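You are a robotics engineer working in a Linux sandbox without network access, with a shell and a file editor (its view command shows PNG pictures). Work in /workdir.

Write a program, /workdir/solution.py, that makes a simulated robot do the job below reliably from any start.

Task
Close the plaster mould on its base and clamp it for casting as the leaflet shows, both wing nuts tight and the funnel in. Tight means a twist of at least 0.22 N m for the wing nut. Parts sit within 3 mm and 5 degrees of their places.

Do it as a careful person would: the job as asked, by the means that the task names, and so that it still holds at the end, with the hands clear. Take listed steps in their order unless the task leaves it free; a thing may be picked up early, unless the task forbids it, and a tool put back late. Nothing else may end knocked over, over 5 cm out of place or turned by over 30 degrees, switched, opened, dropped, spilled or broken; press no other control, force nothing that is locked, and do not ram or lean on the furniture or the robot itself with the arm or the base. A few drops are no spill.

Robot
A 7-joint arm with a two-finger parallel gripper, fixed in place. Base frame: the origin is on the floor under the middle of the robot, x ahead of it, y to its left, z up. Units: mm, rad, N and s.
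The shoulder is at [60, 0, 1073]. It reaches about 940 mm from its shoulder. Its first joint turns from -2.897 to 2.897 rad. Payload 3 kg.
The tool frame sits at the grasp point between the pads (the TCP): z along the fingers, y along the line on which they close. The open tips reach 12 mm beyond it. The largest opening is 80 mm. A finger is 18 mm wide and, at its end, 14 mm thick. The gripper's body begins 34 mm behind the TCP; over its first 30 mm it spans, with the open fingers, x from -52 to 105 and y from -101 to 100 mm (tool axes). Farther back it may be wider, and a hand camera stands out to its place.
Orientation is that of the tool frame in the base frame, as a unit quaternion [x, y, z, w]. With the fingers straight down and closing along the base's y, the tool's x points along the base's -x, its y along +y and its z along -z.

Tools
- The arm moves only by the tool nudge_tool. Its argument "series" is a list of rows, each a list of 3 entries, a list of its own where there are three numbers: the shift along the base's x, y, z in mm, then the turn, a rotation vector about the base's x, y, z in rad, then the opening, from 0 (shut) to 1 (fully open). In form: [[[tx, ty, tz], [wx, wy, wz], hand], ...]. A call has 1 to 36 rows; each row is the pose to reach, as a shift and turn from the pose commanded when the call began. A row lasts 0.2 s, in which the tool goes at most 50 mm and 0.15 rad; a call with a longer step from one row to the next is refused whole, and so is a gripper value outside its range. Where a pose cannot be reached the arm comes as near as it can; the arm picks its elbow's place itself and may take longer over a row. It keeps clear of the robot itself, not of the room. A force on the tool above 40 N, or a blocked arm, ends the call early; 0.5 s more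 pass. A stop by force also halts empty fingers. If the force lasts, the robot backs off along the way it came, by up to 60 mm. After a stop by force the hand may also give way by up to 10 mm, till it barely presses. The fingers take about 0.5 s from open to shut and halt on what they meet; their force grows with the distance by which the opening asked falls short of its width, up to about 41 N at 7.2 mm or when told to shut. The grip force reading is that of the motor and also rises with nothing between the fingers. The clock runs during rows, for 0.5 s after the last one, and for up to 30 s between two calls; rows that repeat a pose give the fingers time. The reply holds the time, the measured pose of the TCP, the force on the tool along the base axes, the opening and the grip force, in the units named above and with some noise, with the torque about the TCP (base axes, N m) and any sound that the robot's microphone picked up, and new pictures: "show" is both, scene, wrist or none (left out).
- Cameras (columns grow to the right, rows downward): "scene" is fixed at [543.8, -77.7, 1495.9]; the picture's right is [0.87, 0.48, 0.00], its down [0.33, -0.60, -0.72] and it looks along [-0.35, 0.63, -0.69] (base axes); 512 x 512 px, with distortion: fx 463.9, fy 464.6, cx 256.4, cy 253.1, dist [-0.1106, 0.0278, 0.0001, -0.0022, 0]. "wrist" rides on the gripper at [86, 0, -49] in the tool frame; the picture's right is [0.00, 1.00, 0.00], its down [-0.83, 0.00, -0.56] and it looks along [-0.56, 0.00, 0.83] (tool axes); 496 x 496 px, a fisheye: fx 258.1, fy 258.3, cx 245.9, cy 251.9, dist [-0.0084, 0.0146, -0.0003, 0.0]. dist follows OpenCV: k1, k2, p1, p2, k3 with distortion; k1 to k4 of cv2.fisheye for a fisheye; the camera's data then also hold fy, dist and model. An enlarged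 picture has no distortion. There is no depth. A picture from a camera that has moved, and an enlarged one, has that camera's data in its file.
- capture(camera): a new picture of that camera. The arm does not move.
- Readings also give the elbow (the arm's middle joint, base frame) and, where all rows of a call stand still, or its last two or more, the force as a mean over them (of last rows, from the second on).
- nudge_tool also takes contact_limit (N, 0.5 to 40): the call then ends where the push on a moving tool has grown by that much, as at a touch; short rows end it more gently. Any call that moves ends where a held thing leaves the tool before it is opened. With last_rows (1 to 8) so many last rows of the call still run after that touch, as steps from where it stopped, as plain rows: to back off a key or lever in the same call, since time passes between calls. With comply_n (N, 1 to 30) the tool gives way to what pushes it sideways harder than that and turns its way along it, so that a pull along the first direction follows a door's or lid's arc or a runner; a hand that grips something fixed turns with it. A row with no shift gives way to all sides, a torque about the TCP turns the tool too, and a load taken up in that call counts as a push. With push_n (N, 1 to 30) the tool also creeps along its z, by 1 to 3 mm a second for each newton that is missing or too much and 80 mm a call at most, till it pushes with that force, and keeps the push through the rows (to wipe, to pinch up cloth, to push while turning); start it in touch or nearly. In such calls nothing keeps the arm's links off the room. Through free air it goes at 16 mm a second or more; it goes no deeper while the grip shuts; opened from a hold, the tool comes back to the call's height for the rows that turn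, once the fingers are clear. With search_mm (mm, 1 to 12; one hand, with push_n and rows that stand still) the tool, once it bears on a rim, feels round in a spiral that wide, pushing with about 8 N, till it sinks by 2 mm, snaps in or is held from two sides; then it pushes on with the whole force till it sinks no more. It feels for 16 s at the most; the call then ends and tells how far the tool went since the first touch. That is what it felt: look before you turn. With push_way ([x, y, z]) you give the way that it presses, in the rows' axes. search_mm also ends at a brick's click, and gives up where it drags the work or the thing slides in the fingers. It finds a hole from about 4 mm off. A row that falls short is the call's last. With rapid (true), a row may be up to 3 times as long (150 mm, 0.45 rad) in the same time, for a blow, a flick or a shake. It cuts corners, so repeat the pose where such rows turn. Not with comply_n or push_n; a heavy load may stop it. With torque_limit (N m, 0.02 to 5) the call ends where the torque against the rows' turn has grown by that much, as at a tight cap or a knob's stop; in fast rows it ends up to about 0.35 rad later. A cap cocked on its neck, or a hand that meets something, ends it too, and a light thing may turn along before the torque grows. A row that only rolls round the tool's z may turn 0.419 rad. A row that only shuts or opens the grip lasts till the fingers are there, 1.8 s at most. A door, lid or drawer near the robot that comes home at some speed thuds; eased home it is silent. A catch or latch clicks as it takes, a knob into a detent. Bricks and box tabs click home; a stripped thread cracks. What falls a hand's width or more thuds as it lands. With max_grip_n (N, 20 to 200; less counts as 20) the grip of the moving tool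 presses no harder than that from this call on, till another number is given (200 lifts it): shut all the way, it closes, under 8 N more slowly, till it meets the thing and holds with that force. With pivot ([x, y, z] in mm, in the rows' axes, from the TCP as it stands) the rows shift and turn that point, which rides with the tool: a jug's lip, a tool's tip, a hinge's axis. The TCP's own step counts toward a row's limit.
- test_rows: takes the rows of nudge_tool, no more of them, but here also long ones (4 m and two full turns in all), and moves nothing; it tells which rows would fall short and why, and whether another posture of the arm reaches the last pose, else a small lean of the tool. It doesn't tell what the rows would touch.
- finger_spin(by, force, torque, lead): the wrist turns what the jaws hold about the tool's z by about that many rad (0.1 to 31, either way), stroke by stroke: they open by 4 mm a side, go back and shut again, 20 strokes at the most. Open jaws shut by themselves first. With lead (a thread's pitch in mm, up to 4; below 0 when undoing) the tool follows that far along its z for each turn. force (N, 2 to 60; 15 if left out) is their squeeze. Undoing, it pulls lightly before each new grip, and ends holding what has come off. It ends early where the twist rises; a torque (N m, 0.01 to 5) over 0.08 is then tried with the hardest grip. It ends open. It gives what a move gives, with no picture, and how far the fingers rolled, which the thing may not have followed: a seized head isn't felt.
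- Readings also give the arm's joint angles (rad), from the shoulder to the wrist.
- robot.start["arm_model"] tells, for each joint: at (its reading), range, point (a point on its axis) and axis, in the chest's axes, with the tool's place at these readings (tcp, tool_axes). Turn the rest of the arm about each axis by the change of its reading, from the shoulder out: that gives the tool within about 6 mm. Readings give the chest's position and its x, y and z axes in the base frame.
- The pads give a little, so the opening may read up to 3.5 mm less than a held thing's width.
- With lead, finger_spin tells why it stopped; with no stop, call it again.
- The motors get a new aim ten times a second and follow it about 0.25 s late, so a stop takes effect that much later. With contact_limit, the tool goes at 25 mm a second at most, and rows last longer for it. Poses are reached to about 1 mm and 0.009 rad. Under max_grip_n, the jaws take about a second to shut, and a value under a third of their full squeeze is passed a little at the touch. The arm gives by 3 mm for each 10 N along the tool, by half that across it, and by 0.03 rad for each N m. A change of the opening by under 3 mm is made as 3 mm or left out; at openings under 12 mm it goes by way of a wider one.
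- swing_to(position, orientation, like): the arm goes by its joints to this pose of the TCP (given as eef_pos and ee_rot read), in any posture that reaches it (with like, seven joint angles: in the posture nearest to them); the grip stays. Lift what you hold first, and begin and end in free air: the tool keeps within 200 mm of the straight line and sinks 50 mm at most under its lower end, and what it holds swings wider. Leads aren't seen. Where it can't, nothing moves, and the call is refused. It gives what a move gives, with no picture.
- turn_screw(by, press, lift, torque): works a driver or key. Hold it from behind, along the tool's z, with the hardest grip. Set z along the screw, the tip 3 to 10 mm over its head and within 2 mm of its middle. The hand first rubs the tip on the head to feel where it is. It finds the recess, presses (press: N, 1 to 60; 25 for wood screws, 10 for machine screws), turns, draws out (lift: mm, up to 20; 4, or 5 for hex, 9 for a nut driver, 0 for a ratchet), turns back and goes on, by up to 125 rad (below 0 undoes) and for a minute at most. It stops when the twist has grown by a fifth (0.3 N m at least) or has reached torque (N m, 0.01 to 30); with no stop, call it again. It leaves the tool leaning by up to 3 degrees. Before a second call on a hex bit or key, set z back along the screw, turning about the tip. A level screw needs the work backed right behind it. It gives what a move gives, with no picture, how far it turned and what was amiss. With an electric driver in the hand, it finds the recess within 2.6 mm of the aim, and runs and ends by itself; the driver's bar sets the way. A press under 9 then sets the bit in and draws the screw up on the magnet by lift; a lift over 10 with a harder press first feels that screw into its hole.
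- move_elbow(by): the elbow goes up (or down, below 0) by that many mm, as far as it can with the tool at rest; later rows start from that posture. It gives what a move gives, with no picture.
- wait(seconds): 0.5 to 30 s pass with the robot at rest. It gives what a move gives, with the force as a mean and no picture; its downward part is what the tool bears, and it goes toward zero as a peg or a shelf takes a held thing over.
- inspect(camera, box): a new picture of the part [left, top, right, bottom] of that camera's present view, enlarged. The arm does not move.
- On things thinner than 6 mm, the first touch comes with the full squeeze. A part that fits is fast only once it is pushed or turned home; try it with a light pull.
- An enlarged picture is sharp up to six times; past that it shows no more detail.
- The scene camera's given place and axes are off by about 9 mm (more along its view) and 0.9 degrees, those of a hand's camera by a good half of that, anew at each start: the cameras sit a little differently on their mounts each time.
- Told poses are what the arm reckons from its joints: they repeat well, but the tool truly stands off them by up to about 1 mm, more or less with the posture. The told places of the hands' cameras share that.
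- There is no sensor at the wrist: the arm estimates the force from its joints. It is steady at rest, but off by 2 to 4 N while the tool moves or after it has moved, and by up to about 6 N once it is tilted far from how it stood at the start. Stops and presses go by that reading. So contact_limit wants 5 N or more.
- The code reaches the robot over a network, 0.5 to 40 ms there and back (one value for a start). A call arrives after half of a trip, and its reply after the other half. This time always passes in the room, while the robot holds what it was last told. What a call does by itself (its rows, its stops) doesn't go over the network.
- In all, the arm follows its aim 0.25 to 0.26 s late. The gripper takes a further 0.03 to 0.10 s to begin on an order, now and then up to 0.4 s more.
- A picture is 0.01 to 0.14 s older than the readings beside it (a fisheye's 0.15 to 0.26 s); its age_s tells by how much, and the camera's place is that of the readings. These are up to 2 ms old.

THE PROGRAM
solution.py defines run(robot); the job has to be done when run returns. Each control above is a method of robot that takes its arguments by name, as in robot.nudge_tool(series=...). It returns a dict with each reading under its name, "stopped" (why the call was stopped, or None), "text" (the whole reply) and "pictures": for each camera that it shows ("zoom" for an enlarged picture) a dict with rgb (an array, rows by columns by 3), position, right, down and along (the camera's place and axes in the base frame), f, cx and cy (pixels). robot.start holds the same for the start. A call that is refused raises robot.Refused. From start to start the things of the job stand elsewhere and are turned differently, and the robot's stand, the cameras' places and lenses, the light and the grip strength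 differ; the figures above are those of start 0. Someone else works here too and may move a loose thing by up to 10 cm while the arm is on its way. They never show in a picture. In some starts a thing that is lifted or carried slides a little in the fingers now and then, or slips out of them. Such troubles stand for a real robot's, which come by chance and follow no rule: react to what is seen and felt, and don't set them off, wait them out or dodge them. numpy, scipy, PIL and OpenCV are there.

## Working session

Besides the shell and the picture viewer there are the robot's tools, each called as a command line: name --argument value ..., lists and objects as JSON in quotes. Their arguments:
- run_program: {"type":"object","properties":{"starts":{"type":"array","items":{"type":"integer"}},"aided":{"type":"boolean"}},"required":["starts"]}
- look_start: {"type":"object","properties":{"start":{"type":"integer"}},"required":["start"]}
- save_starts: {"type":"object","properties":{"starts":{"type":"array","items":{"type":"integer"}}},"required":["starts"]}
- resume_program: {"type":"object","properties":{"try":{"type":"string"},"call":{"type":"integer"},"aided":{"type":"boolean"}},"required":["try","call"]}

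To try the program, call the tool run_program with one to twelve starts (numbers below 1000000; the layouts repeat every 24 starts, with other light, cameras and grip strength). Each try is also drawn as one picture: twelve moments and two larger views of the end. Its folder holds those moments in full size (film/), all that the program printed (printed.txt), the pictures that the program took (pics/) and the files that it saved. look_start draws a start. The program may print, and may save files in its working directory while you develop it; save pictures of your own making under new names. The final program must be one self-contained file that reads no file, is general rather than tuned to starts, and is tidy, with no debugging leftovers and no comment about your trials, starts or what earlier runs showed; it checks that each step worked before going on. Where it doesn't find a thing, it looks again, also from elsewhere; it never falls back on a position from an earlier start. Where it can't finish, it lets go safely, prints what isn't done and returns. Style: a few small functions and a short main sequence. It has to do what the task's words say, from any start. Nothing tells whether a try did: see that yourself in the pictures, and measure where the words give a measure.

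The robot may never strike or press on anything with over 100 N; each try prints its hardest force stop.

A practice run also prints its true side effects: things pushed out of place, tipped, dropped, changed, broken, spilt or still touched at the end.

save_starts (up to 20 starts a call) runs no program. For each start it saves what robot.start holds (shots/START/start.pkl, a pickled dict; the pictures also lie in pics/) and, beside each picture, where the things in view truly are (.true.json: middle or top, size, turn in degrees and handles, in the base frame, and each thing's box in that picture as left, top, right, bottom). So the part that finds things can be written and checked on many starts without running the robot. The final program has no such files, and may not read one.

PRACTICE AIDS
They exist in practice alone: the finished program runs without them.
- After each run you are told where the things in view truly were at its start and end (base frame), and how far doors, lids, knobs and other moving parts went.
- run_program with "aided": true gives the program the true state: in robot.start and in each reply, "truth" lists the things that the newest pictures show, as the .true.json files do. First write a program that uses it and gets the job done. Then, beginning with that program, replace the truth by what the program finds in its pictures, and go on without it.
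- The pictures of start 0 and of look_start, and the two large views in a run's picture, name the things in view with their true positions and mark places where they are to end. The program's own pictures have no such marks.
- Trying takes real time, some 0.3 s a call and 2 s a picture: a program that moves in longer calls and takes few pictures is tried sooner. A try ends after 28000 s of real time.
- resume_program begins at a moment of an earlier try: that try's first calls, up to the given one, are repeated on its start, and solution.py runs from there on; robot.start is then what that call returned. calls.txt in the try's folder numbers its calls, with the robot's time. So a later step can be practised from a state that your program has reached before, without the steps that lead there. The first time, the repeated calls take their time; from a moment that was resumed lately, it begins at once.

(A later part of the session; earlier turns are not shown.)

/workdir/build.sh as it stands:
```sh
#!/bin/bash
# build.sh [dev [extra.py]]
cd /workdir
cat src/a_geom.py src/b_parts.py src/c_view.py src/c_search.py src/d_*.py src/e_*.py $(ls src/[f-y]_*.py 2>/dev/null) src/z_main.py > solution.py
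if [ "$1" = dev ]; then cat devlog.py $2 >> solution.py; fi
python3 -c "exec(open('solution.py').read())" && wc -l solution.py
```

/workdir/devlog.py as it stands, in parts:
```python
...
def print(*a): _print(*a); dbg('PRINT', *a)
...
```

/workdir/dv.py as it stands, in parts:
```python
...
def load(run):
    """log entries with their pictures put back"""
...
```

run_program --starts '[721,723,725,727,729,731,733,735,737,739,741,743]'

```text
start 721: the program ran to its end; ended at 943 s after 476 calls; force stops 0; side effects: none; picture: runs/063_start721/film.png
truly, at the start (base frame, mm): plaster foot plug middle [427.0, 661.0, 761.0], turned -130.0 degrees; plaster mould half middle [289.0, 748.0, 802.0], turned 176.0 degrees; plaster mould half middle [647.0, 397.0, 802.0], turned -53.0 degrees; mould yoke middle [488.0, 234.0, 773.0], turned 35.0 degrees; mould yoke middle [552.0, 318.0, 773.0], turned -149.0 degrees; plaster collar middle [201.0, 468.0, 763.0], turned 48.0 degrees; clamp bar middle [327.0, 340.0, 758.0], turned 148.0 degrees; slip funnel middle [152.0, 624.0, 788.0], turned 148.0 degrees; wing nut middle [205.0, 592.0, 791.0], turned 58.0 degrees; wing nut middle [246.0, 567.0, 791.0], turned 58.0 degrees; funnel rest middle [195.0, 598.0, 768.0], turned -32.0 degrees; casting base middle [396.0, 495.0, 835.0], turned -45.0 degrees
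truly, at the end (base frame, mm): plaster mould half middle [383.0, 482.0, 820.0], turned 135.0 degrees; plaster mould half middle [409.0, 508.0, 820.0], turned -45.0 degrees; mould yoke middle [425.0, 466.0, 864.0], turned -45.0 degrees; mould yoke middle [367.0, 524.0, 864.0], turned 135.0 degrees; plaster collar middle [396.0, 495.0, 881.0], turned -43.0 degrees; clamp bar middle [396.0, 496.0, 902.0], turned 135.0 degrees; slip funnel middle [396.0, 495.0, 918.0], turned 135.0 degrees; wing nut middle [341.0, 550.0, 921.0], turned 74.0 degrees; wing nut middle [451.0, 439.0, 921.0], turned -101.0 degrees; casting base middle [396.0, 495.0, 835.0], turned -45.0 degrees; funnel rest middle [195.0, 598.0, 768.0], turned -32.0 degrees; leaflet middle [598.0, 758.0, 883.0], turned -59.0 degrees
truly, parts that move: spares box back clip turns from 0 (shut) to 120 (open) degrees: 0 at the start, 0 to 0 on the way, 0 at the end
The mould is closed and clamped, and the funnel is in.

start 723: the program ran to its end; ended at 1105 s after 572 calls; force stops 0; side effects: none; picture: runs/063_start723/film.png
truly, at the start (base frame, mm): plaster foot plug middle [847.0, 162.0, 761.0], turned 70.0 degrees; plaster mould half middle [551.0, 324.0, 802.0], turned -61.0 degrees; plaster mould half middle [712.0, -85.0, 802.0], turned 0.0 degrees; mould yoke middle [589.0, -183.0, 773.0], turned 161.0 degrees; mould yoke middle [807.0, -161.0, 773.0], turned 172.0 degrees; plaster collar middle [837.0, 299.0, 763.0], turned 93.0 degrees; clamp bar middle [528.0, 77.0, 758.0], turned -86.0 degrees; slip funnel middle [670.0, 367.0, 788.0], turned 91.0 degrees; wing nut middle [671.0, 305.0, 791.0], turned 1.0 degrees; wing nut middle [672.0, 257.0, 791.0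], turned 1.0 degrees; red picture tile middle [565.0, -415.0, 757.0], turned 95.0 degrees; blue picture tile middle [660.0, -410.0, 757.0], turned 175.0 degrees; orange picture tile middle [570.0, -510.0, 757.0], turned 10.0 degrees
truly, at the end (base frame, mm): plaster mould half middle [699.0, 70.0, 820.0], turned -91.0 degrees; plaster mould half middle [661.0, 71.0, 820.0], turned 90.0 degrees; mould yoke middle [680.0, 112.0, 864.0], turned -91.0 degrees; mould yoke middle [680.0, 29.0, 864.0], turned -90.0 degrees; plaster collar middle [681.0, 71.0, 881.0], turned 168.0 degrees; clamp bar middle [680.0, 71.0, 902.0], turned 90.0 degrees; slip funnel middle [680.0, 70.0, 918.0], turned 90.0 degrees; wing nut middle [680.0, 148.0, 921.0], turned 14.0 degrees; wing nut middle [679.0, -8.0, 921.0], turned 6.0 degrees; casting base middle [680.0, 70.0, 835.0], turned -90.0 degrees; funnel rest middle [671.0, 317.0, 768.0], turned -89.0 degrees; leaflet middle [1013.0, 77.0, 883.0], turned -95.0 degrees
truly, parts that move: spares box back clip turns from 0 (shut) to 120 (open) degrees: 0 at the start, 0 to 0 on the way, 0 at the end; roller box back clip turns from 0 (shut) to 120 (open) degrees: 0 at the start, 0 to 0 on the way, 0 at the end
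Trouble: the part slipped out of the fingers.
The mould is closed and clamped, and the funnel is in.

start 725: the program ran to its end; ended at 1137 s after 605 calls; force stops 0; side effects: none; picture: runs/063_start725/film.png
truly, at the start (base frame, mm): plaster foot plug middle [125.0, 560.0, 761.0], turned -54.0 degrees; plaster mould half middle [216.0, 852.0, 802.0], turned -62.0 degrees; plaster mould half middle [575.0, 358.0, 802.0], turned 69.0 degrees; mould yoke middle [521.0, 464.0, 773.0], turned 28.0 degrees; mould yoke middle [422.0, 337.0, 773.0], turned -93.0 degrees; plaster collar middle [265.0, 742.0, 763.0], turned -14.0 degrees; clamp bar middle [244.0, 453.0, 758.0], turned -48.0 degrees; slip funnel middle [126.0, 769.0, 788.0], turned 131.0 degrees; wing nut middle [167.0, 723.0, 791.0], turned 41.0 degrees; wing nut middle [198.0, 687.0, 791.0], turned 41.0 degrees
truly, at the end (base frame, mm): plaster mould half middle [312.0, 553.0, 820.0], turned 135.0 degrees; plaster mould half middle [338.0, 579.0, 820.0], turned -45.0 degrees; mould yoke middle [354.0, 537.0, 864.0], turned 135.0 degrees; mould yoke middle [296.0, 595.0, 864.0], turned -45.0 degrees; plaster collar middle [326.0, 566.0, 881.0], turned -117.0 degrees; clamp bar middle [326.0, 566.0, 902.0], turned 135.0 degrees; slip funnel middle [326.0, 566.0, 918.0], turned 134.0 degrees; wing nut middle [270.0, 621.0, 921.0], turned -175.0 degrees; wing nut middle [380.0, 510.0, 921.0], turned 180.0 degrees; casting base middle [325.0, 566.0, 835.0], turned -45.0 degrees; leaflet middle [545.0, 763.0, 883.0], turned -53.0 degrees; funnel rest middle [159.0, 732.0, 768.0], turned -48.0 degrees
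truly, parts that move: spares box back clip turns from 0 (shut) to 120 (open) degrees: 0 at the start, 0 to 0 on the way, 0 at the end; roller box back clip turns from 0 (shut) to 120 (open) degrees: 0 at the start, 0 to 0 on the way, 0 at the end
The mould is closed and clamped, and the funnel is in.

start 727: the program ran to its end; ended at 1009 s after 535 calls; force stops 0; side effects: none; picture: runs/063_start727/film.png
truly, at the start (base frame, mm): plaster foot plug middle [231.0, 529.0, 761.0], turned -105.0 degrees; plaster mould half middle [362.0, 807.0, 802.0], turned -106.0 degrees; plaster mould half middle [523.0, 698.0, 802.0], turned 148.0 degrees; mould yoke middle [604.0, 258.0, 773.0], turned 80.0 degrees; mould yoke middle [656.0, 357.0, 773.0], turned -172.0 degrees; plaster collar middle [162.0, 668.0, 763.0], turned -66.0 degrees; clamp bar middle [413.0, 400.0, 758.0], turned -31.0 degrees; slip funnel middle [233.0, 748.0, 788.0], turned 129.0 degrees; wing nut middle [271.0, 699.0, 791.0], turned 39.0 degrees; wing nut middle [302.0, 662.0, 791.0], turned 39.0 degrees; red picture tile middle [728.0, 141.0, 757.0], turned 140.0 degrees
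truly, at the end (base frame, mm): plaster mould half middle [481.0, 579.0, 820.0], turned -45.0 degrees; plaster mould half middle [454.0, 553.0, 820.0], turned 135.0 degrees; mould yoke middle [439.0, 595.0, 864.0], turned -45.0 degrees; mould yoke middle [496.0, 537.0, 864.0], turned -45.0 degrees; plaster collar middle [468.0, 565.0, 881.0], turned -141.0 degrees; clamp bar middle [468.0, 566.0, 902.0], turned 135.0 degrees; slip funnel middle [467.0, 565.0, 918.0], turned -46.0 degrees; wing nut middle [412.0, 621.0, 921.0], turned 76.0 degrees; wing nut middle [522.0, 511.0, 921.0], turned 86.0 degrees; casting base middle [467.0, 566.0, 835.0], turned -45.0 degrees; funnel rest middle [264.0, 709.0, 768.0], turned -51.0 degrees; leaflet middle [670.0, 826.0, 883.0], turned -43.0 degrees
truly, parts that move: spares box back clip turns from 0 (shut) to 120 (open) degrees: 0 at the start, 0 to 0 on the way, 0 at the end; tool box back clip turns from 0 (shut) to 120 (open) degrees: 0 at the start, 0 to 0 on the way, 0 at the end; rib box back clip turns from 0 (shut) to 120 (open) degrees: 0 at the start, 0 to 0 on the way, 0 at the end
The mould is closed and clamped, and the funnel is in.

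start 729: the program ran to its end; ended at 1030 s after 528 calls; force stops 0; side effects: none; picture: runs/063_start729/film.png
truly, at the start (base frame, mm): plaster foot plug middle [246.0, 605.0, 761.0], turned 90.0 degrees; plaster mould half middle [375.0, 792.0, 802.0], turned -102.0 degrees; plaster mould half middle [557.0, 657.0, 802.0], turned -47.0 degrees; mould yoke middle [623.0, 304.0, 773.0], turned 43.0 degrees; mould yoke middle [567.0, 429.0, 773.0], turned 94.0 degrees; plaster collar middle [143.0, 704.0, 763.0], turned -76.0 degrees; clamp bar middle [368.0, 456.0, 758.0], turned -35.0 degrees; slip funnel middle [261.0, 749.0, 788.0], turned 119.0 degrees; wing nut middle [291.0, 695.0, 791.0], turned 29.0 degrees; wing nut middle [314.0, 653.0, 791.0], turned 29.0 degrees
truly, at the end (base frame, mm): plaster mould half middle [454.0, 553.0, 820.0], turned 135.0 degrees; plaster mould half middle [480.0, 580.0, 820.0], turned -45.0 degrees; mould yoke middle [496.0, 537.0, 864.0], turned 135.0 degrees; mould yoke middle [438.0, 595.0, 864.0], turned -46.0 degrees; plaster collar middle [467.0, 565.0, 881.0], turned -107.0 degrees; clamp bar middle [467.0, 565.0, 902.0], turned 134.0 degrees; slip funnel middle [467.0, 566.0, 918.0], turned -46.0 degrees; wing nut middle [412.0, 621.0, 921.0], turned 68.0 degrees; wing nut middle [521.0, 510.0, 921.0], turned 82.0 degrees; casting base middle [467.0, 566.0, 835.0], turned -46.0 degrees; funnel rest middle [285.0, 706.0, 768.0], turned -61.0 degrees; leaflet middle [700.0, 765.0, 883.0], turned -51.0 degrees
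truly, parts that move: spares box back clip turns from 0 (shut) to 120 (open) degrees: 0 at the start, 0 to 0 on the way, 0 at the end; tool box back clip turns from 0 (shut) to 120 (open) degrees: 0 at the start, 0 to 0 on the way, 0 at the end
The mould is closed and clamped, and the funnel is in.

start 731: the program ran to its end; ended at 1073 s after 564 calls; force stops 0; side effects: none; picture: runs/063_start731/film.png
truly, at the start (base frame, mm): plaster foot plug middle [122.0, 555.0, 761.0], turned 153.0 degrees; plaster mould half middle [305.0, 740.0, 802.0], turned -86.0 degrees; plaster mould half middle [584.0, 365.0, 802.0], turned 153.0 degrees; mould yoke middle [415.0, 287.0, 773.0], turned -104.0 degrees; mould yoke middle [506.0, 444.0, 773.0], turned -73.0 degrees; plaster collar middle [107.0, 647.0, 763.0], turned 51.0 degrees; clamp bar middle [262.0, 431.0, 758.0], turned -55.0 degrees; slip funnel middle [134.0, 726.0, 788.0], turned 138.0 degrees; wing nut middle [180.0, 684.0, 791.0], turned 48.0 degrees; wing nut middle [216.0, 651.0, 791.0], turned 48.0 degrees; casting base middle [361.0, 530.0, 835.0], turned -45.0 degrees; funnel rest middle [171.0, 692.0, 768.0], turned -42.0 degrees
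truly, at the end (base frame, mm): plaster mould half middle [348.0, 519.0, 820.0], turned 135.0 degrees; plaster mould half middle [374.0, 544.0, 820.0], turned -45.0 degrees; mould yoke middle [390.0, 502.0, 864.0], turned 135.0 degrees; mould yoke middle [333.0, 559.0, 864.0], turned -45.0 degrees; plaster collar middle [361.0, 531.0, 881.0], turned 171.0 degrees; clamp bar middle [361.0, 532.0, 902.0], turned 135.0 degrees; slip funnel middle [360.0, 530.0, 918.0], turned 134.0 degrees; wing nut middle [306.0, 586.0, 921.0], turned 178.0 degrees; wing nut middle [415.0, 475.0, 921.0], turned 66.0 degrees; casting base middle [360.0, 531.0, 835.0], turned -45.0 degrees; funnel rest middle [171.0, 692.0, 768.0], turned -42.0 degrees; leaflet middle [500.0, 819.0, 883.0], turned -41.0 degrees
truly, parts that move: spares box back clip turns from 0 (shut) to 120 (open) degrees: 0 at the start, 0 to 0 on the way, 0 at the end
The mould is closed and clamped, and the funnel is in.

start 733: the program ran to its end; ended at 1063 s after 550 calls; force stops 1, the hardest at 40 N; side effects: none; picture: runs/063_start733/film.png
truly, at the start (base frame, mm): plaster foot plug middle [119.0, 636.0, 761.0], turned 97.0 degrees; plaster mould half middle [246.0, 857.0, 802.0], turned 159.0 degrees; plaster mould half middle [479.0, 536.0, 802.0], turned 103.0 degrees; mould yoke middle [333.0, 441.0, 773.0], turned 45.0 degrees; mould yoke middle [606.0, 512.0, 773.0], turned -64.0 degrees; plaster collar middle [26.0, 731.0, 763.0], turned 37.0 degrees; clamp bar middle [474.0, 370.0, 758.0], turned 43.0 degrees; slip funnel middle [112.0, 824.0, 788.0], turned 136.0 degrees; wing nut middle [157.0, 781.0, 791.0], turned 46.0 degrees; wing nut middle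 [191.0, 747.0, 791.0], turned 46.0 degrees; casting base middle [325.0, 636.0, 835.0], turned -45.0 degrees
truly, at the end (base frame, mm): plaster mould half middle [312.0, 623.0, 820.0], turned 135.0 degrees; plaster mould half middle [338.0, 649.0, 820.0], turned -45.0 degrees; mould yoke middle [296.0, 664.0, 864.0], turned 135.0 degrees; mould yoke middle [354.0, 607.0, 864.0], turned -44.0 degrees; plaster collar middle [326.0, 637.0, 881.0], turned 7.0 degrees; clamp bar middle [326.0, 637.0, 902.0], turned 135.0 degrees; slip funnel middle [325.0, 636.0, 918.0], turned 134.0 degrees; wing nut middle [270.0, 692.0, 921.0], turned -174.0 degrees; wing nut middle [380.0, 581.0, 921.0], turned 85.0 degrees; casting base middle [325.0, 636.0, 835.0], turned -45.0 degrees; leaflet middle [524.0, 815.0, 883.0], turned -46.0 degrees; funnel rest middle [148.0, 789.0, 768.0], turned -44.0 degrees
truly, parts that move: spares box back clip turns from 0 (shut) to 120 (open) degrees: 0 at the start, 0 to 0 on the way, 0 at the end
The mould is closed and clamped, and the funnel is in.

start 735: the program ran to its end; ended at 1031 s after 532 calls; force stops 0; side effects: none; picture: runs/063_start735/film.png
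truly, at the start (base frame, mm): plaster foot plug middle [219.0, 620.0, 761.0], turned 32.0 degrees; plaster mould half middle [302.0, 820.0, 802.0], turned 69.0 degrees; plaster mould half middle [596.0, 503.0, 802.0], turned -129.0 degrees; mould yoke middle [478.0, 285.0, 773.0], turned -10.0 degrees; mould yoke middle [621.0, 393.0, 773.0], turned 8.0 degrees; plaster collar middle [142.0, 594.0, 763.0], turned -44.0 degrees; clamp bar middle [322.0, 442.0, 758.0], turned -40.0 degrees; slip funnel middle [190.0, 766.0, 788.0], turned 132.0 degrees; wing nut middle [231.0, 719.0, 791.0], turned 42.0 degrees; wing nut middle [263.0, 684.0, 791.0], turned 42.0 degrees
truly, at the end (base frame, mm): plaster mould half middle [409.0, 580.0, 820.0], turned -45.0 degrees; plaster mould half middle [383.0, 554.0, 820.0], turned 135.0 degrees; mould yoke middle [425.0, 538.0, 864.0], turned -45.0 degrees; mould yoke middle [367.0, 596.0, 864.0], turned -45.0 degrees; plaster collar middle [397.0, 567.0, 881.0], turned -59.0 degrees; clamp bar middle [396.0, 566.0, 902.0], turned -45.0 degrees; slip funnel middle [396.0, 567.0, 918.0], turned 134.0 degrees; wing nut middle [341.0, 622.0, 921.0], turned 175.0 degrees; wing nut middle [451.0, 511.0, 921.0], turned 70.0 degrees; casting base middle [396.0, 566.0, 835.0], turned -45.0 degrees; funnel rest middle [223.0, 728.0, 768.0], turned -48.0 degrees; leaflet middle [646.0, 781.0, 883.0], turned -52.0 degrees
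truly, parts that move: spares box back clip turns from 0 (shut) to 120 (open) degrees: 0 at the start, 0 to 0 on the way, 0 at the end
The mould is closed and clamped, and the funnel is in.

start 737: the program ran to its end; ended at 955 s after 496 calls; force stops 0; side effects: none; picture: runs/063_start737/film.png
truly, at the start (base frame, mm): plaster foot plug middle [164.0, 502.0, 761.0], turned 76.0 degrees; plaster mould half middle [285.0, 750.0, 802.0], turned 10.0 degrees; plaster mould half middle [671.0, 482.0, 802.0], turned -156.0 degrees; mould yoke middle [517.0, 321.0, 773.0], turned 63.0 degrees; mould yoke middle [461.0, 300.0, 773.0], turned -142.0 degrees; plaster collar middle [97.0, 580.0, 763.0], turned 161.0 degrees; clamp bar middle [277.0, 407.0, 758.0], turned -38.0 degrees; slip funnel middle [159.0, 705.0, 788.0], turned 119.0 degrees; wing nut middle [189.0, 651.0, 791.0], turned 29.0 degrees; wing nut middle [213.0, 609.0, 791.0], turned 29.0 degrees; red picture tile middle [622.0, 106.0, 757.0], turned 140.0 degrees; blue picture tile middle [686.0, 177.0, 757.0], turned -140.0 degrees; orange picture tile middle [693.0, 42.0, 757.0], turned 55.0 degrees
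truly, at the end (base frame, mm): plaster mould half middle [347.0, 518.0, 820.0], turned 135.0 degrees; plaster mould half middle [374.0, 544.0, 820.0], turned -45.0 degrees; mould yoke middle [332.0, 560.0, 864.0], turned -45.0 degrees; mould yoke middle [390.0, 501.0, 864.0], turned -45.0 degrees; plaster collar middle [361.0, 531.0, 881.0], turned 86.0 degrees; clamp bar middle [361.0, 530.0, 902.0], turned -45.0 degrees; slip funnel middle [361.0, 531.0, 918.0], turned -47.0 degrees; wing nut middle [306.0, 586.0, 921.0], turned 71.0 degrees; wing nut middle [416.0, 475.0, 921.0], turned 75.0 degrees; casting base middle [361.0, 531.0, 835.0], turned -45.0 degrees; funnel rest middle [184.0, 661.0, 768.0], turned -61.0 degrees; leaflet middle [519.0, 823.0, 883.0], turned -46.0 degrees
truly, parts that move: spares box back clip turns from 0 (shut) to 120 (open) degrees: 0 at the start, 0 to 0 on the way, 0 at the end
The mould is closed and clamped, and the funnel is in.

start 739: the program ran to its end; ended at 961 s after 498 calls; force stops 0; side effects: none; picture: runs/063_start739/film.png
truly, at the start (base frame, mm): plaster foot plug middle [255.0, 589.0, 761.0], turned 49.0 degrees; plaster mould half middle [387.0, 811.0, 802.0], turned -10.0 degrees; plaster mould half middle [625.0, 557.0, 802.0], turned 18.0 degrees; mould yoke middle [521.0, 387.0, 773.0], turned -68.0 degrees; mould yoke middle [569.0, 480.0, 773.0], turned 53.0 degrees; plaster collar middle [131.0, 681.0, 763.0], turned -131.0 degrees; clamp bar middle [341.0, 480.0, 758.0], turned -52.0 degrees; slip funnel middle [201.0, 787.0, 788.0], turned 115.0 degrees; wing nut middle [227.0, 730.0, 791.0], turned 25.0 degrees; wing nut middle [247.0, 687.0, 791.0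], turned 25.0 degrees
truly, at the end (base frame, mm): plaster mould half middle [444.0, 615.0, 820.0], turned -46.0 degrees; plaster mould half middle [418.0, 589.0, 820.0], turned 135.0 degrees; mould yoke middle [461.0, 573.0, 864.0], turned 135.0 degrees; mould yoke middle [403.0, 631.0, 864.0], turned 135.0 degrees; plaster collar middle [431.0, 602.0, 881.0], turned -154.0 degrees; clamp bar middle [432.0, 602.0, 902.0], turned -45.0 degrees; slip funnel middle [431.0, 601.0, 918.0], turned 60.0 degrees; wing nut middle [376.0, 657.0, 921.0], turned 71.0 degrees; wing nut middle [486.0, 546.0, 921.0], turned 79.0 degrees; casting base middle [431.0, 601.0, 835.0], turned -45.0 degrees; funnel rest middle [222.0, 741.0, 768.0], turned -65.0 degrees; leaflet middle [653.0, 839.0, 883.0], turned -32.0 degrees
truly, parts that move: spares box back clip turns from 0 (shut) to 120 (open) degrees: 0 at the start, 0 to 0 on the way, 0 at the end
The mould is closed and clamped, and the funnel is in.

start 741: the program ran to its end; ended at 1111 s after 574 calls; force stops 0; side effects: none; picture: runs/063_start741/film.png
truly, at the start (base frame, mm): plaster foot plug middle [474.0, 748.0, 761.0], turned -156.0 degrees; plaster mould half middle [314.0, 835.0, 802.0], turned -41.0 degrees; plaster mould half middle [599.0, 554.0, 802.0], turned -125.0 degrees; mould yoke middle [536.0, 399.0, 773.0], turned -161.0 degrees; mould yoke middle [634.0, 423.0, 773.0], turned 48.0 degrees; plaster collar middle [169.0, 707.0, 763.0], turned 161.0 degrees; clamp bar middle [275.0, 566.0, 758.0], turned 136.0 degrees; slip funnel middle [244.0, 764.0, 788.0], turned 131.0 degrees; wing nut middle [285.0, 717.0, 791.0], turned 41.0 degrees; wing nut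 middle [317.0, 681.0, 791.0], turned 41.0 degrees; funnel rest middle [277.0, 726.0, 768.0], turned -49.0 degrees; casting base middle [431.0, 601.0, 835.0], turned -45.0 degrees
truly, at the end (base frame, mm): plaster mould half middle [445.0, 614.0, 820.0], turned -45.0 degrees; plaster mould half middle [419.0, 587.0, 820.0], turned 135.0 degrees; mould yoke middle [402.0, 630.0, 864.0], turned -45.0 degrees; mould yoke middle [461.0, 571.0, 864.0], turned -46.0 degrees; plaster collar middle [431.0, 601.0, 881.0], turned 100.0 degrees; clamp bar middle [432.0, 601.0, 902.0], turned 135.0 degrees; slip funnel middle [432.0, 601.0, 918.0], turned 138.0 degrees; wing nut middle [486.0, 546.0, 921.0], turned 83.0 degrees; wing nut middle [376.0, 656.0, 921.0], turned -109.0 degrees; casting base middle [431.0, 601.0, 835.0], turned -45.0 degrees; funnel rest middle [277.0, 726.0, 768.0], turned -49.0 degrees; leaflet middle [651.0, 844.0, 883.0], turned -55.0 degrees
truly, parts that move: spares box back clip turns from 0 (shut) to 120 (open) degrees: 0 at the start, 0 to 0 on the way, 0 at the end; tool box back clip turns from 0 (shut) to 120 (open) degrees: 0 at the start, 0 to 0 on the way, 0 at the end
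Trouble: the part slipped out of the fingers.
The mould is closed and clamped, and the funnel is in.

start 743: the program ran to its end; ended at 1013 s after 537 calls; force stops 0; side effects: none; picture: runs/063_start743/film.png
truly, at the start (base frame, mm): plaster foot plug middle [275.0, 759.0, 761.0], turned -24.0 degrees; plaster mould half middle [83.0, 856.0, 802.0], turned -37.0 degrees; plaster mould half middle [480.0, 384.0, 802.0], turned 37.0 degrees; mould yoke middle [349.0, 398.0, 773.0], turned 168.0 degrees; mould yoke middle [414.0, 506.0, 773.0], turned 56.0 degrees; plaster collar middle [-26.0, 639.0, 763.0], turned 22.0 degrees; clamp bar middle [130.0, 492.0, 758.0], turned -49.0 degrees; slip funnel middle [11.0, 784.0, 788.0], turned 132.0 degrees; wing nut middle [52.0, 738.0, 791.0], turned 42.0 degrees; wing nut middle [85.0, 702.0, 791.0], turned 42.0 degrees; red picture tile middle [481.0, 177.0, 757.0], turned 140.0 degrees; blue picture tile middle [544.0, 247.0, 757.0], turned -140.0 degrees; orange picture tile middle [552.0, 113.0, 757.0], turned 55.0 degrees; yellow picture tile middle [679.0, 240.0, 757.0], turned 125.0 degrees; spares box back clip middle [707.0, 523.0, 836.0], turned to 0.0 degrees (shut 0.0, open 120.0)
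truly, at the end (base frame, mm): plaster mould half middle [233.0, 615.0, 820.0], turned -45.0 degrees; plaster mould half middle [207.0, 588.0, 820.0], turned 135.0 degrees; mould yoke middle [249.0, 573.0, 864.0], turned -45.0 degrees; mould yoke middle [191.0, 631.0, 864.0], turned 135.0 degrees; plaster collar middle [220.0, 602.0, 881.0], turned -24.0 degrees; clamp bar middle [219.0, 602.0, 902.0], turned -45.0 degrees; slip funnel middle [220.0, 602.0, 918.0], turned 135.0 degrees; wing nut middle [164.0, 657.0, 921.0], turned 89.0 degrees; wing nut middle [274.0, 546.0, 921.0], turned 83.0 degrees; casting base middle [219.0, 601.0, 835.0], turned -45.0 degrees; funnel rest middle [44.0, 747.0, 768.0], turned -48.0 degrees; leaflet middle [450.0, 839.0, 883.0], turned -35.0 degrees
truly, parts that move: spares box back clip turns from 0 (shut) to 120 (open) degrees: 0 at the start, 0 to 0 on the way, 0 at the end; tool box back clip turns from 0 (shut) to 120 (open) degrees: 0 at the start, 0 to 0 on the way, 0 at the end
The mould is closed and clamped, and the funnel is in.
```

View /workdir/runs/063_start733/film.png

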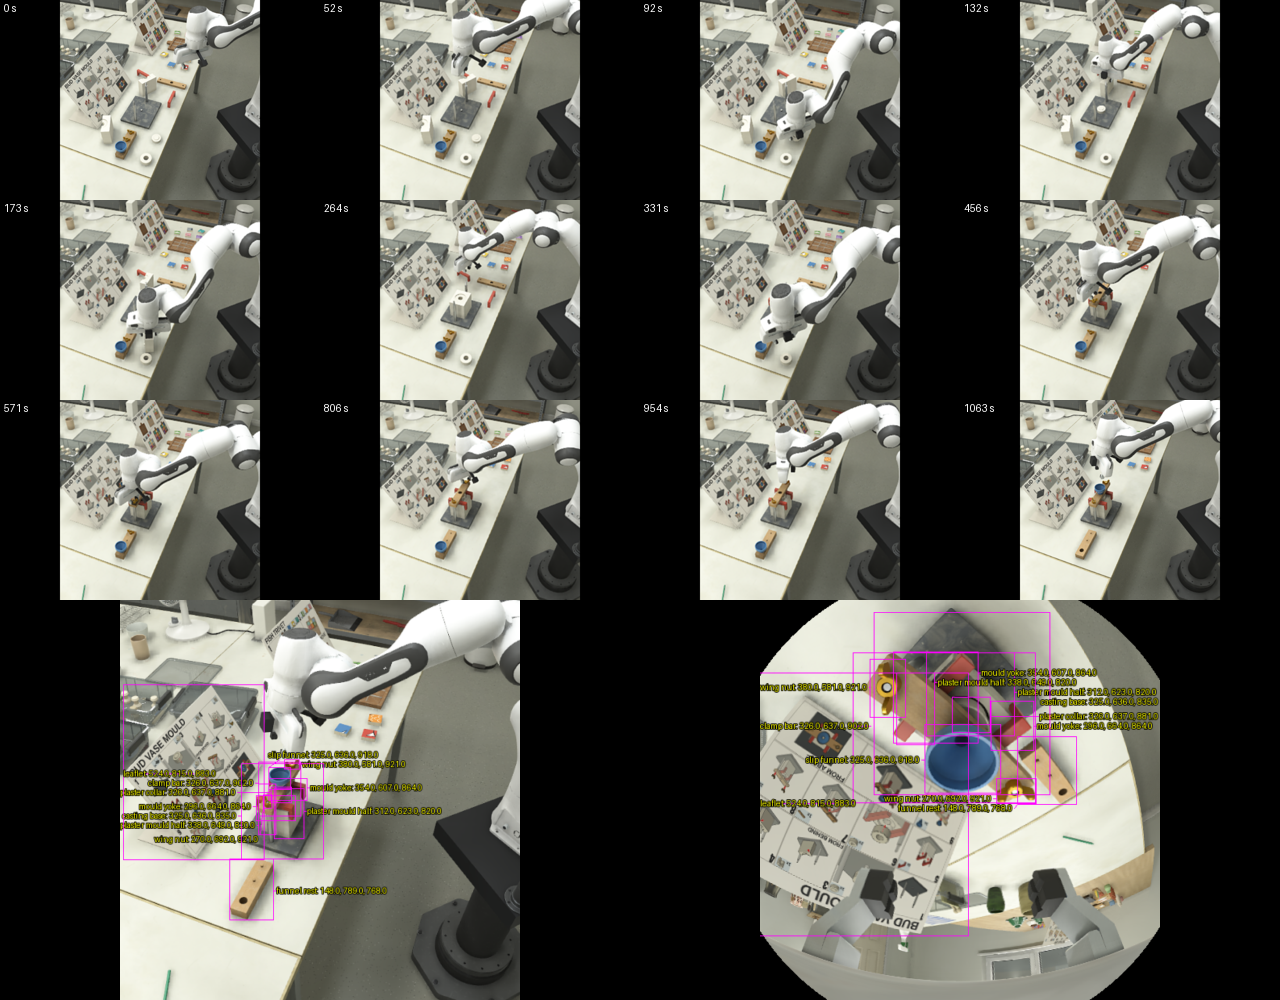

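```bash
cd /workdir && awk 'NF>4' runs/063_start733/calls.txt | head; sed -n 50,135p runs/063_start733/calls.txt | awk '{printf "%s %s %s; ", $1, $2, substr($4,1,5)}'; echo; python3 - <<'E'
import pickle, glob
for f in sorted(glob.glob('/workdir/runs/0[456]*/log.pkl')):
    L = pickle.load(open(f, 'rb'))
    for i, (n, k, r) in enumerate(L):
        if 'ft_force' in r and (max(map(abs, r['ft_force'])) > 22 or 'force' in str(r.get('stopped')) and 'asked' not in str(r.get('stopped'))): print(f[14:-8], i, n, {a: b for a, b in k.items() if a != 'series'}, r['ft_force'], r['gripper_width'], str(r.get('stopped'))[:60])
E
```

```text
50 106.8 nudge; 51 108.6 nudge; 52 109.7 nudge; 53 110.8 wait; 54 110.8 captu; 55 110.9 inspe; 56 115.8 nudge; 57 116.9 wait; 58 116.9 inspe; 59 117.5 inspe; 60 119.4 nudge; 61 121.5 nudge; 62 122.9 nudge; 63 124.6 nudge; 64 126.0 nudge; 65 126.9 move_; 66 127.8 nudge; 67 128.9 wait; 68 128.9 captu; 69 129.0 inspe; 70 131.9 nudge; 71 132.9 nudge; 72 134.2 nudge; 73 136.0 nudge; 74 137.1 nudge; 75 146.1 nudge; 76 147.0 move_; 77 148.1 nudge; 78 149.2 wait; 79 149.2 inspe; 80 149.9 inspe; 81 151.9 nudge; 82 154.9 nudge; 83 156.8 nudge; 84 158.5 nudge; 85 162.2 nudge; 86 163.1 move_; 87 164.4 nudge; 88 165.4 wait; 89 165.5 captu; 90 165.6 inspe; 91 168.7 nudge; 92 169.7 nudge; 93 171.0 nudge; 94 173.2 nudge; 95 174.3 nudge; 96 194.5 nudge; 97 195.6 wait; 98 195.6 inspe; 99 196.3 inspe; 100 198.4 nudge; 101 200.6 nudge; 102 201.9 nudge; 103 203.8 nudge; 104 211.8 nudge; 105 212.9 nudge; 106 214.0 wait; 107 214.0 captu; 108 214.1 inspe; 109 215.8 nudge; 110 217.8 nudge; 111 219.2 nudge; 112 220.2 wait; 113 220.2 inspe; 114 221.3 nudge; 115 222.7 nudge; 116 224.4 nudge; 117 225.6 nudge; 118 226.6 wait; 119 226.7 captu; 120 226.7 inspe; 121 230.5 nudge;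 122 231.5 wait; 123 231.6 inspe; 124 232.2 inspe; 125 234.2 nudge; 126 236.3 nudge; 127 237.7 nudge; 128 239.4 nudge; 129 242.9 nudge; 130 243.9 wait; 131 243.9 captu; 132 244.0 inspe; 133 245.7 nudge; 134 247.7 nudge; 135 249.2 nudge; 
```

```bash
cd /workdir && cp solution.py final_v4.py && ./build.sh dev
```

```text
1728 solution.py
```

run_program --starts '[733]' --aided true

```text
start 733: the program ran to its end; ended at 1032 s after 536 calls; force stops 0; side effects: none; picture: runs/064_start733/film.png
truly, at the start (base frame, mm): plaster foot plug middle [119.0, 636.0, 761.0], turned 97.0 degrees; plaster mould half middle [246.0, 857.0, 802.0], turned 159.0 degrees; plaster mould half middle [479.0, 536.0, 802.0], turned 103.0 degrees; mould yoke middle [333.0, 441.0, 773.0], turned 45.0 degrees; mould yoke middle [606.0, 512.0, 773.0], turned -64.0 degrees; plaster collar middle [26.0, 731.0, 763.0], turned 37.0 degrees; clamp bar middle [474.0, 370.0, 758.0], turned 43.0 degrees; slip funnel middle [112.0, 824.0, 788.0], turned 136.0 degrees; wing nut middle [157.0, 781.0, 791.0], turned 46.0 degrees; wing nut middle [191.0, 747.0, 791.0], turned 46.0 degrees; casting base middle [325.0, 636.0, 835.0], turned -45.0 degrees
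truly, at the end (base frame, mm): plaster mould half middle [313.0, 623.0, 820.0], turned 134.0 degrees; plaster mould half middle [339.0, 650.0, 820.0], turned -46.0 degrees; mould yoke middle [355.0, 607.0, 864.0], turned -45.0 degrees; mould yoke middle [298.0, 666.0, 864.0], turned 135.0 degrees; plaster collar middle [325.0, 637.0, 881.0], turned 7.0 degrees; clamp bar middle [326.0, 637.0, 902.0], turned -45.0 degrees; slip funnel middle [326.0, 637.0, 918.0], turned 134.0 degrees; wing nut middle [271.0, 692.0, 921.0], turned 73.0 degrees; wing nut middle [380.0, 581.0, 921.0], turned 79.0 degrees; casting base middle [325.0, 636.0, 835.0], turned -45.0 degrees; leaflet middle [524.0, 815.0, 883.0], turned -46.0 degrees; funnel rest middle [148.0, 789.0, 768.0], turned -44.0 degrees
truly, parts that move: spares box back clip turns from 0 (shut) to 120 (open) degrees: 0 at the start, 0 to 0 on the way, 0 at the end
The mould is closed and clamped, and the funnel is in.
```

```bash
cd /workdir && ./build.sh && md5sum solution.py && python3 - <<'E'
def load(r):
    rows = [l.split() for l in open(f'/workdir/runs/{r}/calls.txt')]
    t = [0] + [float(x[1]) for x in rows]
    return [(int(x[0]), x[3][:4], round(t[i + 1] - t[i], 1)) for i, x in enumerate(rows)]
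A, B = load('063_start733'), load('064_start733')
for name, S in (('A', A), ('B', B)):
    line = ''
    print(name)
    for n, k, d in S:
        if k == 'nudg': line += f'{d} '
        elif k == 'wait': line += f'|{n}| '
        elif k == 'move': line += 'E '
    print(line)
E
grep "stopped" runs/064_start733/dbg.txt | cut -c1-170
```

```text
1597 solution.py
42aa5ff5cf8cb8271e0bd88bdb319ace  solution.py
A
7.1 2.4 |3| 6.4 |6| 3.2 |9| 3.6 |12| 4.6 |15| 3.6 |18| 14.1 |21| 2.6 |24| 3.8 |27| 19.2 E 2.1 |32| 1.7 2.2 1.3 1.8 4.2 E 1.5 |42| 1.3 2.6 |47| 1.1 1.3 1.8 1.1 |53| 4.9 |57| 1.9 2.1 1.4 1.7 1.4 E 0.9 |67| 2.9 1.0 1.3 1.8 1.1 9.0 E 1.1 |78| 2.0 3.0 1.9 1.7 3.7 E 1.3 |88| 3.1 1.0 1.3 2.2 1.1 20.2 |97| 2.1 2.2 1.3 1.9 8.0 1.1 |106| 1.7 2.0 1.4 |112| 1.1 1.4 1.7 1.2 |118| 3.8 |122| 2.0 2.1 1.4 1.7 3.5 |130| 1.7 2.0 1.5 |136| 1.1 1.2 1.7 1.2 |142| 4.9 E 1.3 |148| 1.8 1.8 1.3 1.8 6.2 |156| 1.3 4.5 |161| 1.0 1.4 1.5 1.2 |167| 4.0 E 1.4 |173| 1.8 1.8 1.4 1.7 5.4 |181| 1.3 4.6 |186| 1.1 1.3 1.6 1.1 |192| 4.3 E 1.3 |198| 1.7 2.2 1.3 1.8 6.1 |206| 1.3 2.9 |211| 1.1 1.1 1.8 1.1 |217| 4.8 E 1.5 |223| 1.8 2.0 1.3 1.8 5.4 |231| 2.6 4.1 |236| 1.0 1.4 1.5 1.2 |242| 3.1 E 1.4 |248| 1.7 2.0 1.4 1.7 5.4 |256| 1.3 1.5 |261| 6.8 1.0 1.3 1.6 1.1 |268| 8.1 1.2 |273| 2.2 6.9 1.2 1.3 6.9 |280| 2.1 6.9 1.2 1.3 7.1 |287| 2.2 7.0 1.1 1.4 6.9 |294| 2.2 7.0 1.1 1.4 6.9 |301| 2.2 6.9 1.2 1.3 7.1 |308| 2.1 6.9 1.2 1.4 7.0 |315| 2.2 7.0 1.1 1.4 6.9 |322| 2.3 6.9 1.2 1.3 6.9 |329| 2.3 6.9 1.2 1.3 7.0 |336| 2.3 6.9 1.2 1.3 7.0 |343| 2.3 7.4 1.1 1.4 6.9 |350| 2.0 7.0 1.2 1.3 6.9 |357| 2.3 3.5 1.1 1.4 2.0 |364| 2.3 2.3 1.1 1.4 2.2 |371| 2.7 E 1.4 |376| 1.8 2.2 1.3 1.7 1.7 E 1.2 |386| 2.8 1.0 1.3 1.8 1.1 3.3 E 0.9 |397| 1.7 2.0 1.3 1.8 6.0 |405| 1.1 1.6 |410| 7.7 0.9 1.4 1.5 1.2 |417| 8.2 1.2 |422| 2.3 7.0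 1.1 1.4 7.0 |429| 2.3 6.9 1.2 1.3 7.0 |436| 2.3 7.0 1.1 1.3 7.0 |443| 2.2 7.0 1.1 1.4 6.9 |450| 2.3 6.9 1.2 1.3 7.0 |457| 2.3 6.9 1.2 1.3 7.0 |464| 2.0 7.0 1.2 1.3 7.0 |471| 2.3 6.9 1.2 1.3 7.0 |478| 2.2 7.0 1.1 1.4 6.9 |485| 2.3 6.9 1.2 1.3 6.9 |492| 2.2 7.3 1.1 1.4 2.0 |499| 2.0 2.3 1.7 1.5 2.0 |506| 4.1 |509| 2.3 2.2 1.7 1.3 2.0 |516| 2.3 2.2 1.1 1.4 2.0 |523| 3.9 E 1.3 |528| 2.0 1.9 1.4 2.1 6.2 |536| 1.3 3.6 |541| 1.1 1.2 1.5 1.2 |547| 1.7 
B
5.5 2.4 |3| 4.5 |6| 3.2 |9| 3.6 |12| 4.6 |15| 3.6 |18| 12.1 |21| 2.6 |24| 3.8 |27| 15.8 E 2.1 |32| 1.8 2.1 1.9 1.7 4.1 E 1.6 |42| 1.1 2.6 |47| 1.0 1.4 1.7 1.2 |53| 4.4 |57| 1.8 2.2 1.3 1.8 1.5 E 1.0 |67| 3.0 1.0 1.1 1.8 1.1 18.5 |76| 1.9 2.2 1.3 1.8 7.9 1.2 |85| 1.7 2.0 1.3 |91| 1.2 1.3 1.8 1.1 |97| 11.2 E 1.1 |103| 1.9 2.9 1.8 1.7 5.7 E 1.7 |113| 3.2 1.0 1.3 2.2 1.1 1.6 |122| 1.8 2.2 1.3 1.8 5.5 |130| 1.6 2.0 1.3 |136| 1.1 1.3 1.8 1.1 |142| 2.6 E 1.2 |148| 1.6 1.8 1.3 1.8 5.6 |156| 1.2 4.5 |161| 1.0 1.2 1.5 1.2 |167| 5.7 E 1.4 |173| 1.7 1.7 1.4 1.7 7.7 |181| 1.2 4.6 |186| 1.1 1.3 1.5 1.2 |192| 6.0 E 1.6 |198| 1.8 2.1 1.4 1.7 6.2 |206| 1.3 2.9 |211| 1.1 1.1 1.8 1.1 |217| 3.6 E 1.6 |223| 1.7 2.0 1.3 1.8 5.5 |231| 2.4 4.2 |236| 1.1 1.4 1.5 1.2 |242| 2.9 E 1.3 |248| 1.8 1.9 1.4 1.7 5.4 |256| 1.2 1.7 |261| 6.8 1.0 1.3 1.5 1.2 |268| 8.3 1.2 |273| 2.1 7.0 1.1 1.4 6.9 |280| 2.3 7.8 1.1 1.4 6.9 |287| 2.0 7.0 1.1 1.4 6.9 |294| 2.0 7.0 1.1 1.4 6.9 |301| 2.3 6.9 1.2 1.3 6.9 |308| 2.1 6.9 1.2 1.3 6.9 |315| 2.2 7.0 1.1 1.4 6.9 |322| 2.2 7.0 1.2 1.3 7.1 |329| 2.2 7.4 1.1 1.4 6.9 |336| 2.3 6.9 1.2 1.3 6.9 |343| 2.1 6.6 1.6 1.4 2.0 |350| 2.1 2.3 1.7 1.3 7.0 |357| 3.3 E 1.3 |362| 1.7 2.2 1.3 1.8 1.6 E 1.1 |372| 3.9 0.9 1.2 1.7 1.2 3.3 E 1.0 |383| 1.9 1.9 1.4 1.7 6.2 |391| 1.2 1.7 |396| 7.2 1.0 1.4 1.5 1.2 |403| 8.3 1.2 |408| 2.1 6.9 1.2 1.3 7.0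 |415| 2.3 6.9 1.2 1.3 6.9 |422| 2.3 6.9 1.2 1.3 6.9 |429| 2.4 7.3 1.2 1.3 7.0 |436| 2.1 7.0 1.1 1.3 7.0 |443| 2.1 6.9 1.2 1.3 7.0 |450| 2.0 8.2 1.2 1.3 7.0 |457| 2.3 6.9 1.2 1.3 7.1 |464| 2.3 7.0 1.1 1.4 7.0 |471| 2.1 7.0 1.1 1.4 6.9 |478| 2.3 6.6 1.1 1.4 2.0 |485| 2.3 2.3 1.1 1.4 2.0 |492| 6.5 |495| 2.1 2.2 1.2 1.3 2.0 |502| 2.2 2.3 1.1 1.4 2.2 |509| 5.9 E 1.4 |514| 1.7 1.8 1.3 2.2 6.5 |522| 1.2 3.6 |527| 1.0 1.4 1.5 1.2 |533| 1.7 
[346]    stopped: stopped in row 30: the torque grew by the amount asked; the commanded  F [-0.1, 0.7, 1.6] Mz 0.17 [269.5, 690.8, 929.6]
[353]    stopped: stopped in row 9: the torque grew by the amount asked; the commanded p F [0.9, 2.1, -0.1] Mz 0.04 [269.7, 692.0, 929.1]
[481]    stopped: stopped in row 28: the torque grew by the amount asked; the commanded  F [1.2, -0.7, 1.1] Mz -0.03 [379.5, 581.2, 929.0]
[488]    stopped: stopped in row 9: the torque grew by the amount asked; the commanded p F [1.4, 1.3, 2.9] Mz 0.02 [379.4, 581.2, 928.5]
[498]    stopped: stopped in row 9: the torque grew by the amount asked; the commanded p F [1.3, 1.5, 0.7] Mz 0.19 [269.7, 691.4, 929.3]
[505]    stopped: stopped in row 9: the torque grew by the amount asked; the commanded p F [2.0, 1.5, 0.3] Mz -0.04 [269.6, 691.3, 927.8]
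```

```bash
cd /workdir && cat > solution.py <<'E'
def run(robot):
    print(robot.start["text"][:420].replace("\n", " | "))
E
```

```text
(no output)
```

resume_program --try "063_start733" --call 502

```text
start 733: the program ran to its end; ended at 994 s after 0 calls; force stops 1, the hardest at 40 N; side effects: none; picture: runs/065_start733/film.png
truly, at the start (base frame, mm): plaster foot plug middle [119.0, 636.0, 761.0], turned 97.0 degrees; plaster mould half middle [246.0, 857.0, 802.0], turned 159.0 degrees; plaster mould half middle [479.0, 536.0, 802.0], turned 103.0 degrees; mould yoke middle [333.0, 441.0, 773.0], turned 45.0 degrees; mould yoke middle [606.0, 512.0, 773.0], turned -64.0 degrees; plaster collar middle [26.0, 731.0, 763.0], turned 37.0 degrees; clamp bar middle [474.0, 370.0, 758.0], turned 43.0 degrees; slip funnel middle [112.0, 824.0, 788.0], turned 136.0 degrees; wing nut middle [157.0, 781.0, 791.0], turned 46.0 degrees; wing nut middle [191.0, 747.0, 791.0], turned 46.0 degrees; casting base middle [325.0, 636.0, 835.0], turned -45.0 degrees
truly, at the end (base frame, mm): plaster mould half middle [312.0, 623.0, 820.0], turned 135.0 degrees; plaster mould half middle [338.0, 649.0, 820.0], turned -45.0 degrees; mould yoke middle [296.0, 664.0, 864.0], turned 135.0 degrees; mould yoke middle [354.0, 607.0, 864.0], turned -44.0 degrees; plaster collar middle [326.0, 637.0, 881.0], turned 7.0 degrees; clamp bar middle [326.0, 637.0, 902.0], turned 135.0 degrees; slip funnel middle [112.0, 824.0, 788.0], turned 136.0 degrees; wing nut middle [270.0, 692.0, 921.0], turned -164.0 degrees; wing nut middle [380.0, 581.0, 921.0], turned 85.0 degrees; casting base middle [325.0, 636.0, 835.0], turned -45.0 degrees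; leaflet middle [524.0, 815.0, 883.0], turned -46.0 degrees; funnel rest middle [148.0, 789.0, 768.0], turned -44.0 degrees; blue picture tile middle [651.0, 283.0, 757.0], turned -140.0 degrees; spares box back clip middle [813.0, 558.0, 836.0], turned to 0.0 degrees (shut 0.0, open 120.0)
truly, parts that move: spares box back clip turns from 0 (shut) to 120 (open) degrees: 0 at the start, 0 to 0 on the way, 0 at the end
time: 994.1 | eef_pos: [379.2, 581.2, 928.4] | ee_rot: [-0.338, 0.941, -0.001, 0.0] | ft_force: [1.0, 0.4, -0.6] | moment: [0.03, 0.09, 0.08] | gripper_width: 23.4 | gripper_force: 6.7 | joint angles: [1.885, 0.794, -1.005, 1.7, 0.749, 1.084, -0.051] | elbow: [47.0, 265.0, 1262.9] | joints allow a turn about the tool's z of: [2.269, -4.014] | chest position: [0.2, -0.1, 1073.0] | chest axes: [[1.0, 0.0, -0.0001], [0.0, 1.0, 0.0], [0.0001,
```

resume_program --try "063_start733" --call 83

```text
start 733: the program ran to its end; ended at 157 s after 0 calls; force stops 0; side effects: mo half is still touched; picture: runs/066_start733/film.png
truly, at the start (base frame, mm): plaster foot plug middle [119.0, 636.0, 761.0], turned 97.0 degrees; plaster mould half middle [246.0, 857.0, 802.0], turned 159.0 degrees; plaster mould half middle [479.0, 536.0, 802.0], turned 103.0 degrees; mould yoke middle [333.0, 441.0, 773.0], turned 45.0 degrees; mould yoke middle [606.0, 512.0, 773.0], turned -64.0 degrees; plaster collar middle [26.0, 731.0, 763.0], turned 37.0 degrees; clamp bar middle [474.0, 370.0, 758.0], turned 43.0 degrees; slip funnel middle [112.0, 824.0, 788.0], turned 136.0 degrees; wing nut middle [157.0, 781.0, 791.0], turned 46.0 degrees; wing nut middle [191.0, 747.0, 791.0], turned 46.0 degrees; casting base middle [325.0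, 636.0, 835.0], turned -45.0 degrees
truly, at the end (base frame, mm): plaster mould half middle [250.0, 864.0, 807.0], turned 159.0 degrees; plaster mould half middle [483.0, 539.0, 802.0], turned 133.0 degrees; mould yoke middle [606.0, 512.0, 773.0], turned -64.0 degrees; plaster collar middle [26.0, 731.0, 763.0], turned 37.0 degrees; clamp bar middle [474.0, 370.0, 758.0], turned 43.0 degrees; slip funnel middle [112.0, 824.0, 788.0], turned 136.0 degrees; wing nut middle [157.0, 781.0, 791.0], turned 46.0 degrees; wing nut middle [191.0, 747.0, 791.0], turned 46.0 degrees; funnel rest middle [148.0, 789.0, 768.0], turned -44.0 degrees; casting base middle [325.0, 636.0, 835.0], turned -45.0 degrees; leaflet middle [524.0, 815.0, 883.0], turned -46.0 degrees; green pencil middle [-58.0, 1066.0, 753.0], turned 158.0 degrees
truly, parts that move: spares box back clip turns from 0 (shut) to 120 (open) degrees: 0 at the start, 0 to 0 on the way, 0 at the end
time: 156.8 | eef_pos: [222.2, 861.7, 837.4] | ee_rot: [0.959, -0.177, 0.037, -0.219] | ft_force: [-0.7, -0.7, 4.8] | mean force: [-0.22, -1.25, 4.29] | moment: [-0.05, 0.09, -0.09] | gripper_width: 45.2 | gripper_force: 26.3 | joint angles: [1.307, 1.321, 0.206, 0.691, -0.374, 0.714, -1.232] | elbow: [129.0, 319.0, 1073.2] | joints allow a turn about the tool's z of: [3.491, -2.443] | chest position: [0.1, -0.2, 1073.0] | chest axes: [[1.0
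```

resume_program --try "063_start733" --call 260

```text
start 733: the program ran to its end; ended at 420 s after 0 calls; force stops 1, the hardest at 40 N; side effects: mo nut is still touched; picture: runs/067_start733/film.png
truly, at the start (base frame, mm): plaster foot plug middle [119.0, 636.0, 761.0], turned 97.0 degrees; plaster mould half middle [246.0, 857.0, 802.0], turned 159.0 degrees; plaster mould half middle [479.0, 536.0, 802.0], turned 103.0 degrees; mould yoke middle [333.0, 441.0, 773.0], turned 45.0 degrees; mould yoke middle [606.0, 512.0, 773.0], turned -64.0 degrees; plaster collar middle [26.0, 731.0, 763.0], turned 37.0 degrees; clamp bar middle [474.0, 370.0, 758.0], turned 43.0 degrees; slip funnel middle [112.0, 824.0, 788.0], turned 136.0 degrees; wing nut middle [157.0, 781.0, 791.0], turned 46.0 degrees; wing nut middle [191.0, 747.0, 791.0], turned 46.0 degrees; casting base middle [325.0, 636.0, 835.0], turned -45.0 degrees
truly, at the end (base frame, mm): plaster mould half middle [312.0, 623.0, 820.0], turned 135.0 degrees; plaster mould half middle [338.0, 650.0, 820.0], turned -45.0 degrees; mould yoke middle [296.0, 665.0, 864.0], turned 135.0 degrees; mould yoke middle [354.0, 607.0, 864.0], turned -44.0 degrees; plaster collar middle [326.0, 637.0, 881.0], turned 7.0 degrees; clamp bar middle [326.0, 637.0, 902.0], turned 135.0 degrees; slip funnel middle [112.0, 824.0, 788.0], turned 136.0 degrees; wing nut middle [270.0, 692.0, 930.0], turned 135.0 degrees; wing nut middle [191.0, 747.0, 791.0], turned 46.0 degrees; casting base middle [325.0, 636.0, 835.0], turned -45.0 degrees; funnel rest middle [148.0, 789.0, 768.0], turned -44.0 degrees; leaflet middle [524.0, 815.0, 883.0], turned -46.0 degrees
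truly, parts that move: spares box back clip turns from 0 (shut) to 120 (open) degrees: 0 at the start, 0 to 0 on the way, 0 at the end
time: 419.6 | eef_pos: [269.8, 692.1, 939.7] | ee_rot: [0.923, 0.384, -0.001, 0.0] | ft_force: [1.0, 0.0, 1.6] | moment: [0.11, 0.0, 0.0] | gripper_width: 39.2 | gripper_force: 27.9 | joint angles: [1.0, 0.709, 0.368, 1.415, -0.269, 1.066, -2.513] | elbow: [178.0, 238.0, 1262.9] | joints allow a turn about the tool's z of: [4.887, -1.222] | chest position: [0.1, -0.1, 1073.0] | chest axes: [[1.0, 0.0, 0.0], [0.0, 1.0, 0.0], [0.0, 0.0, 1.0
```

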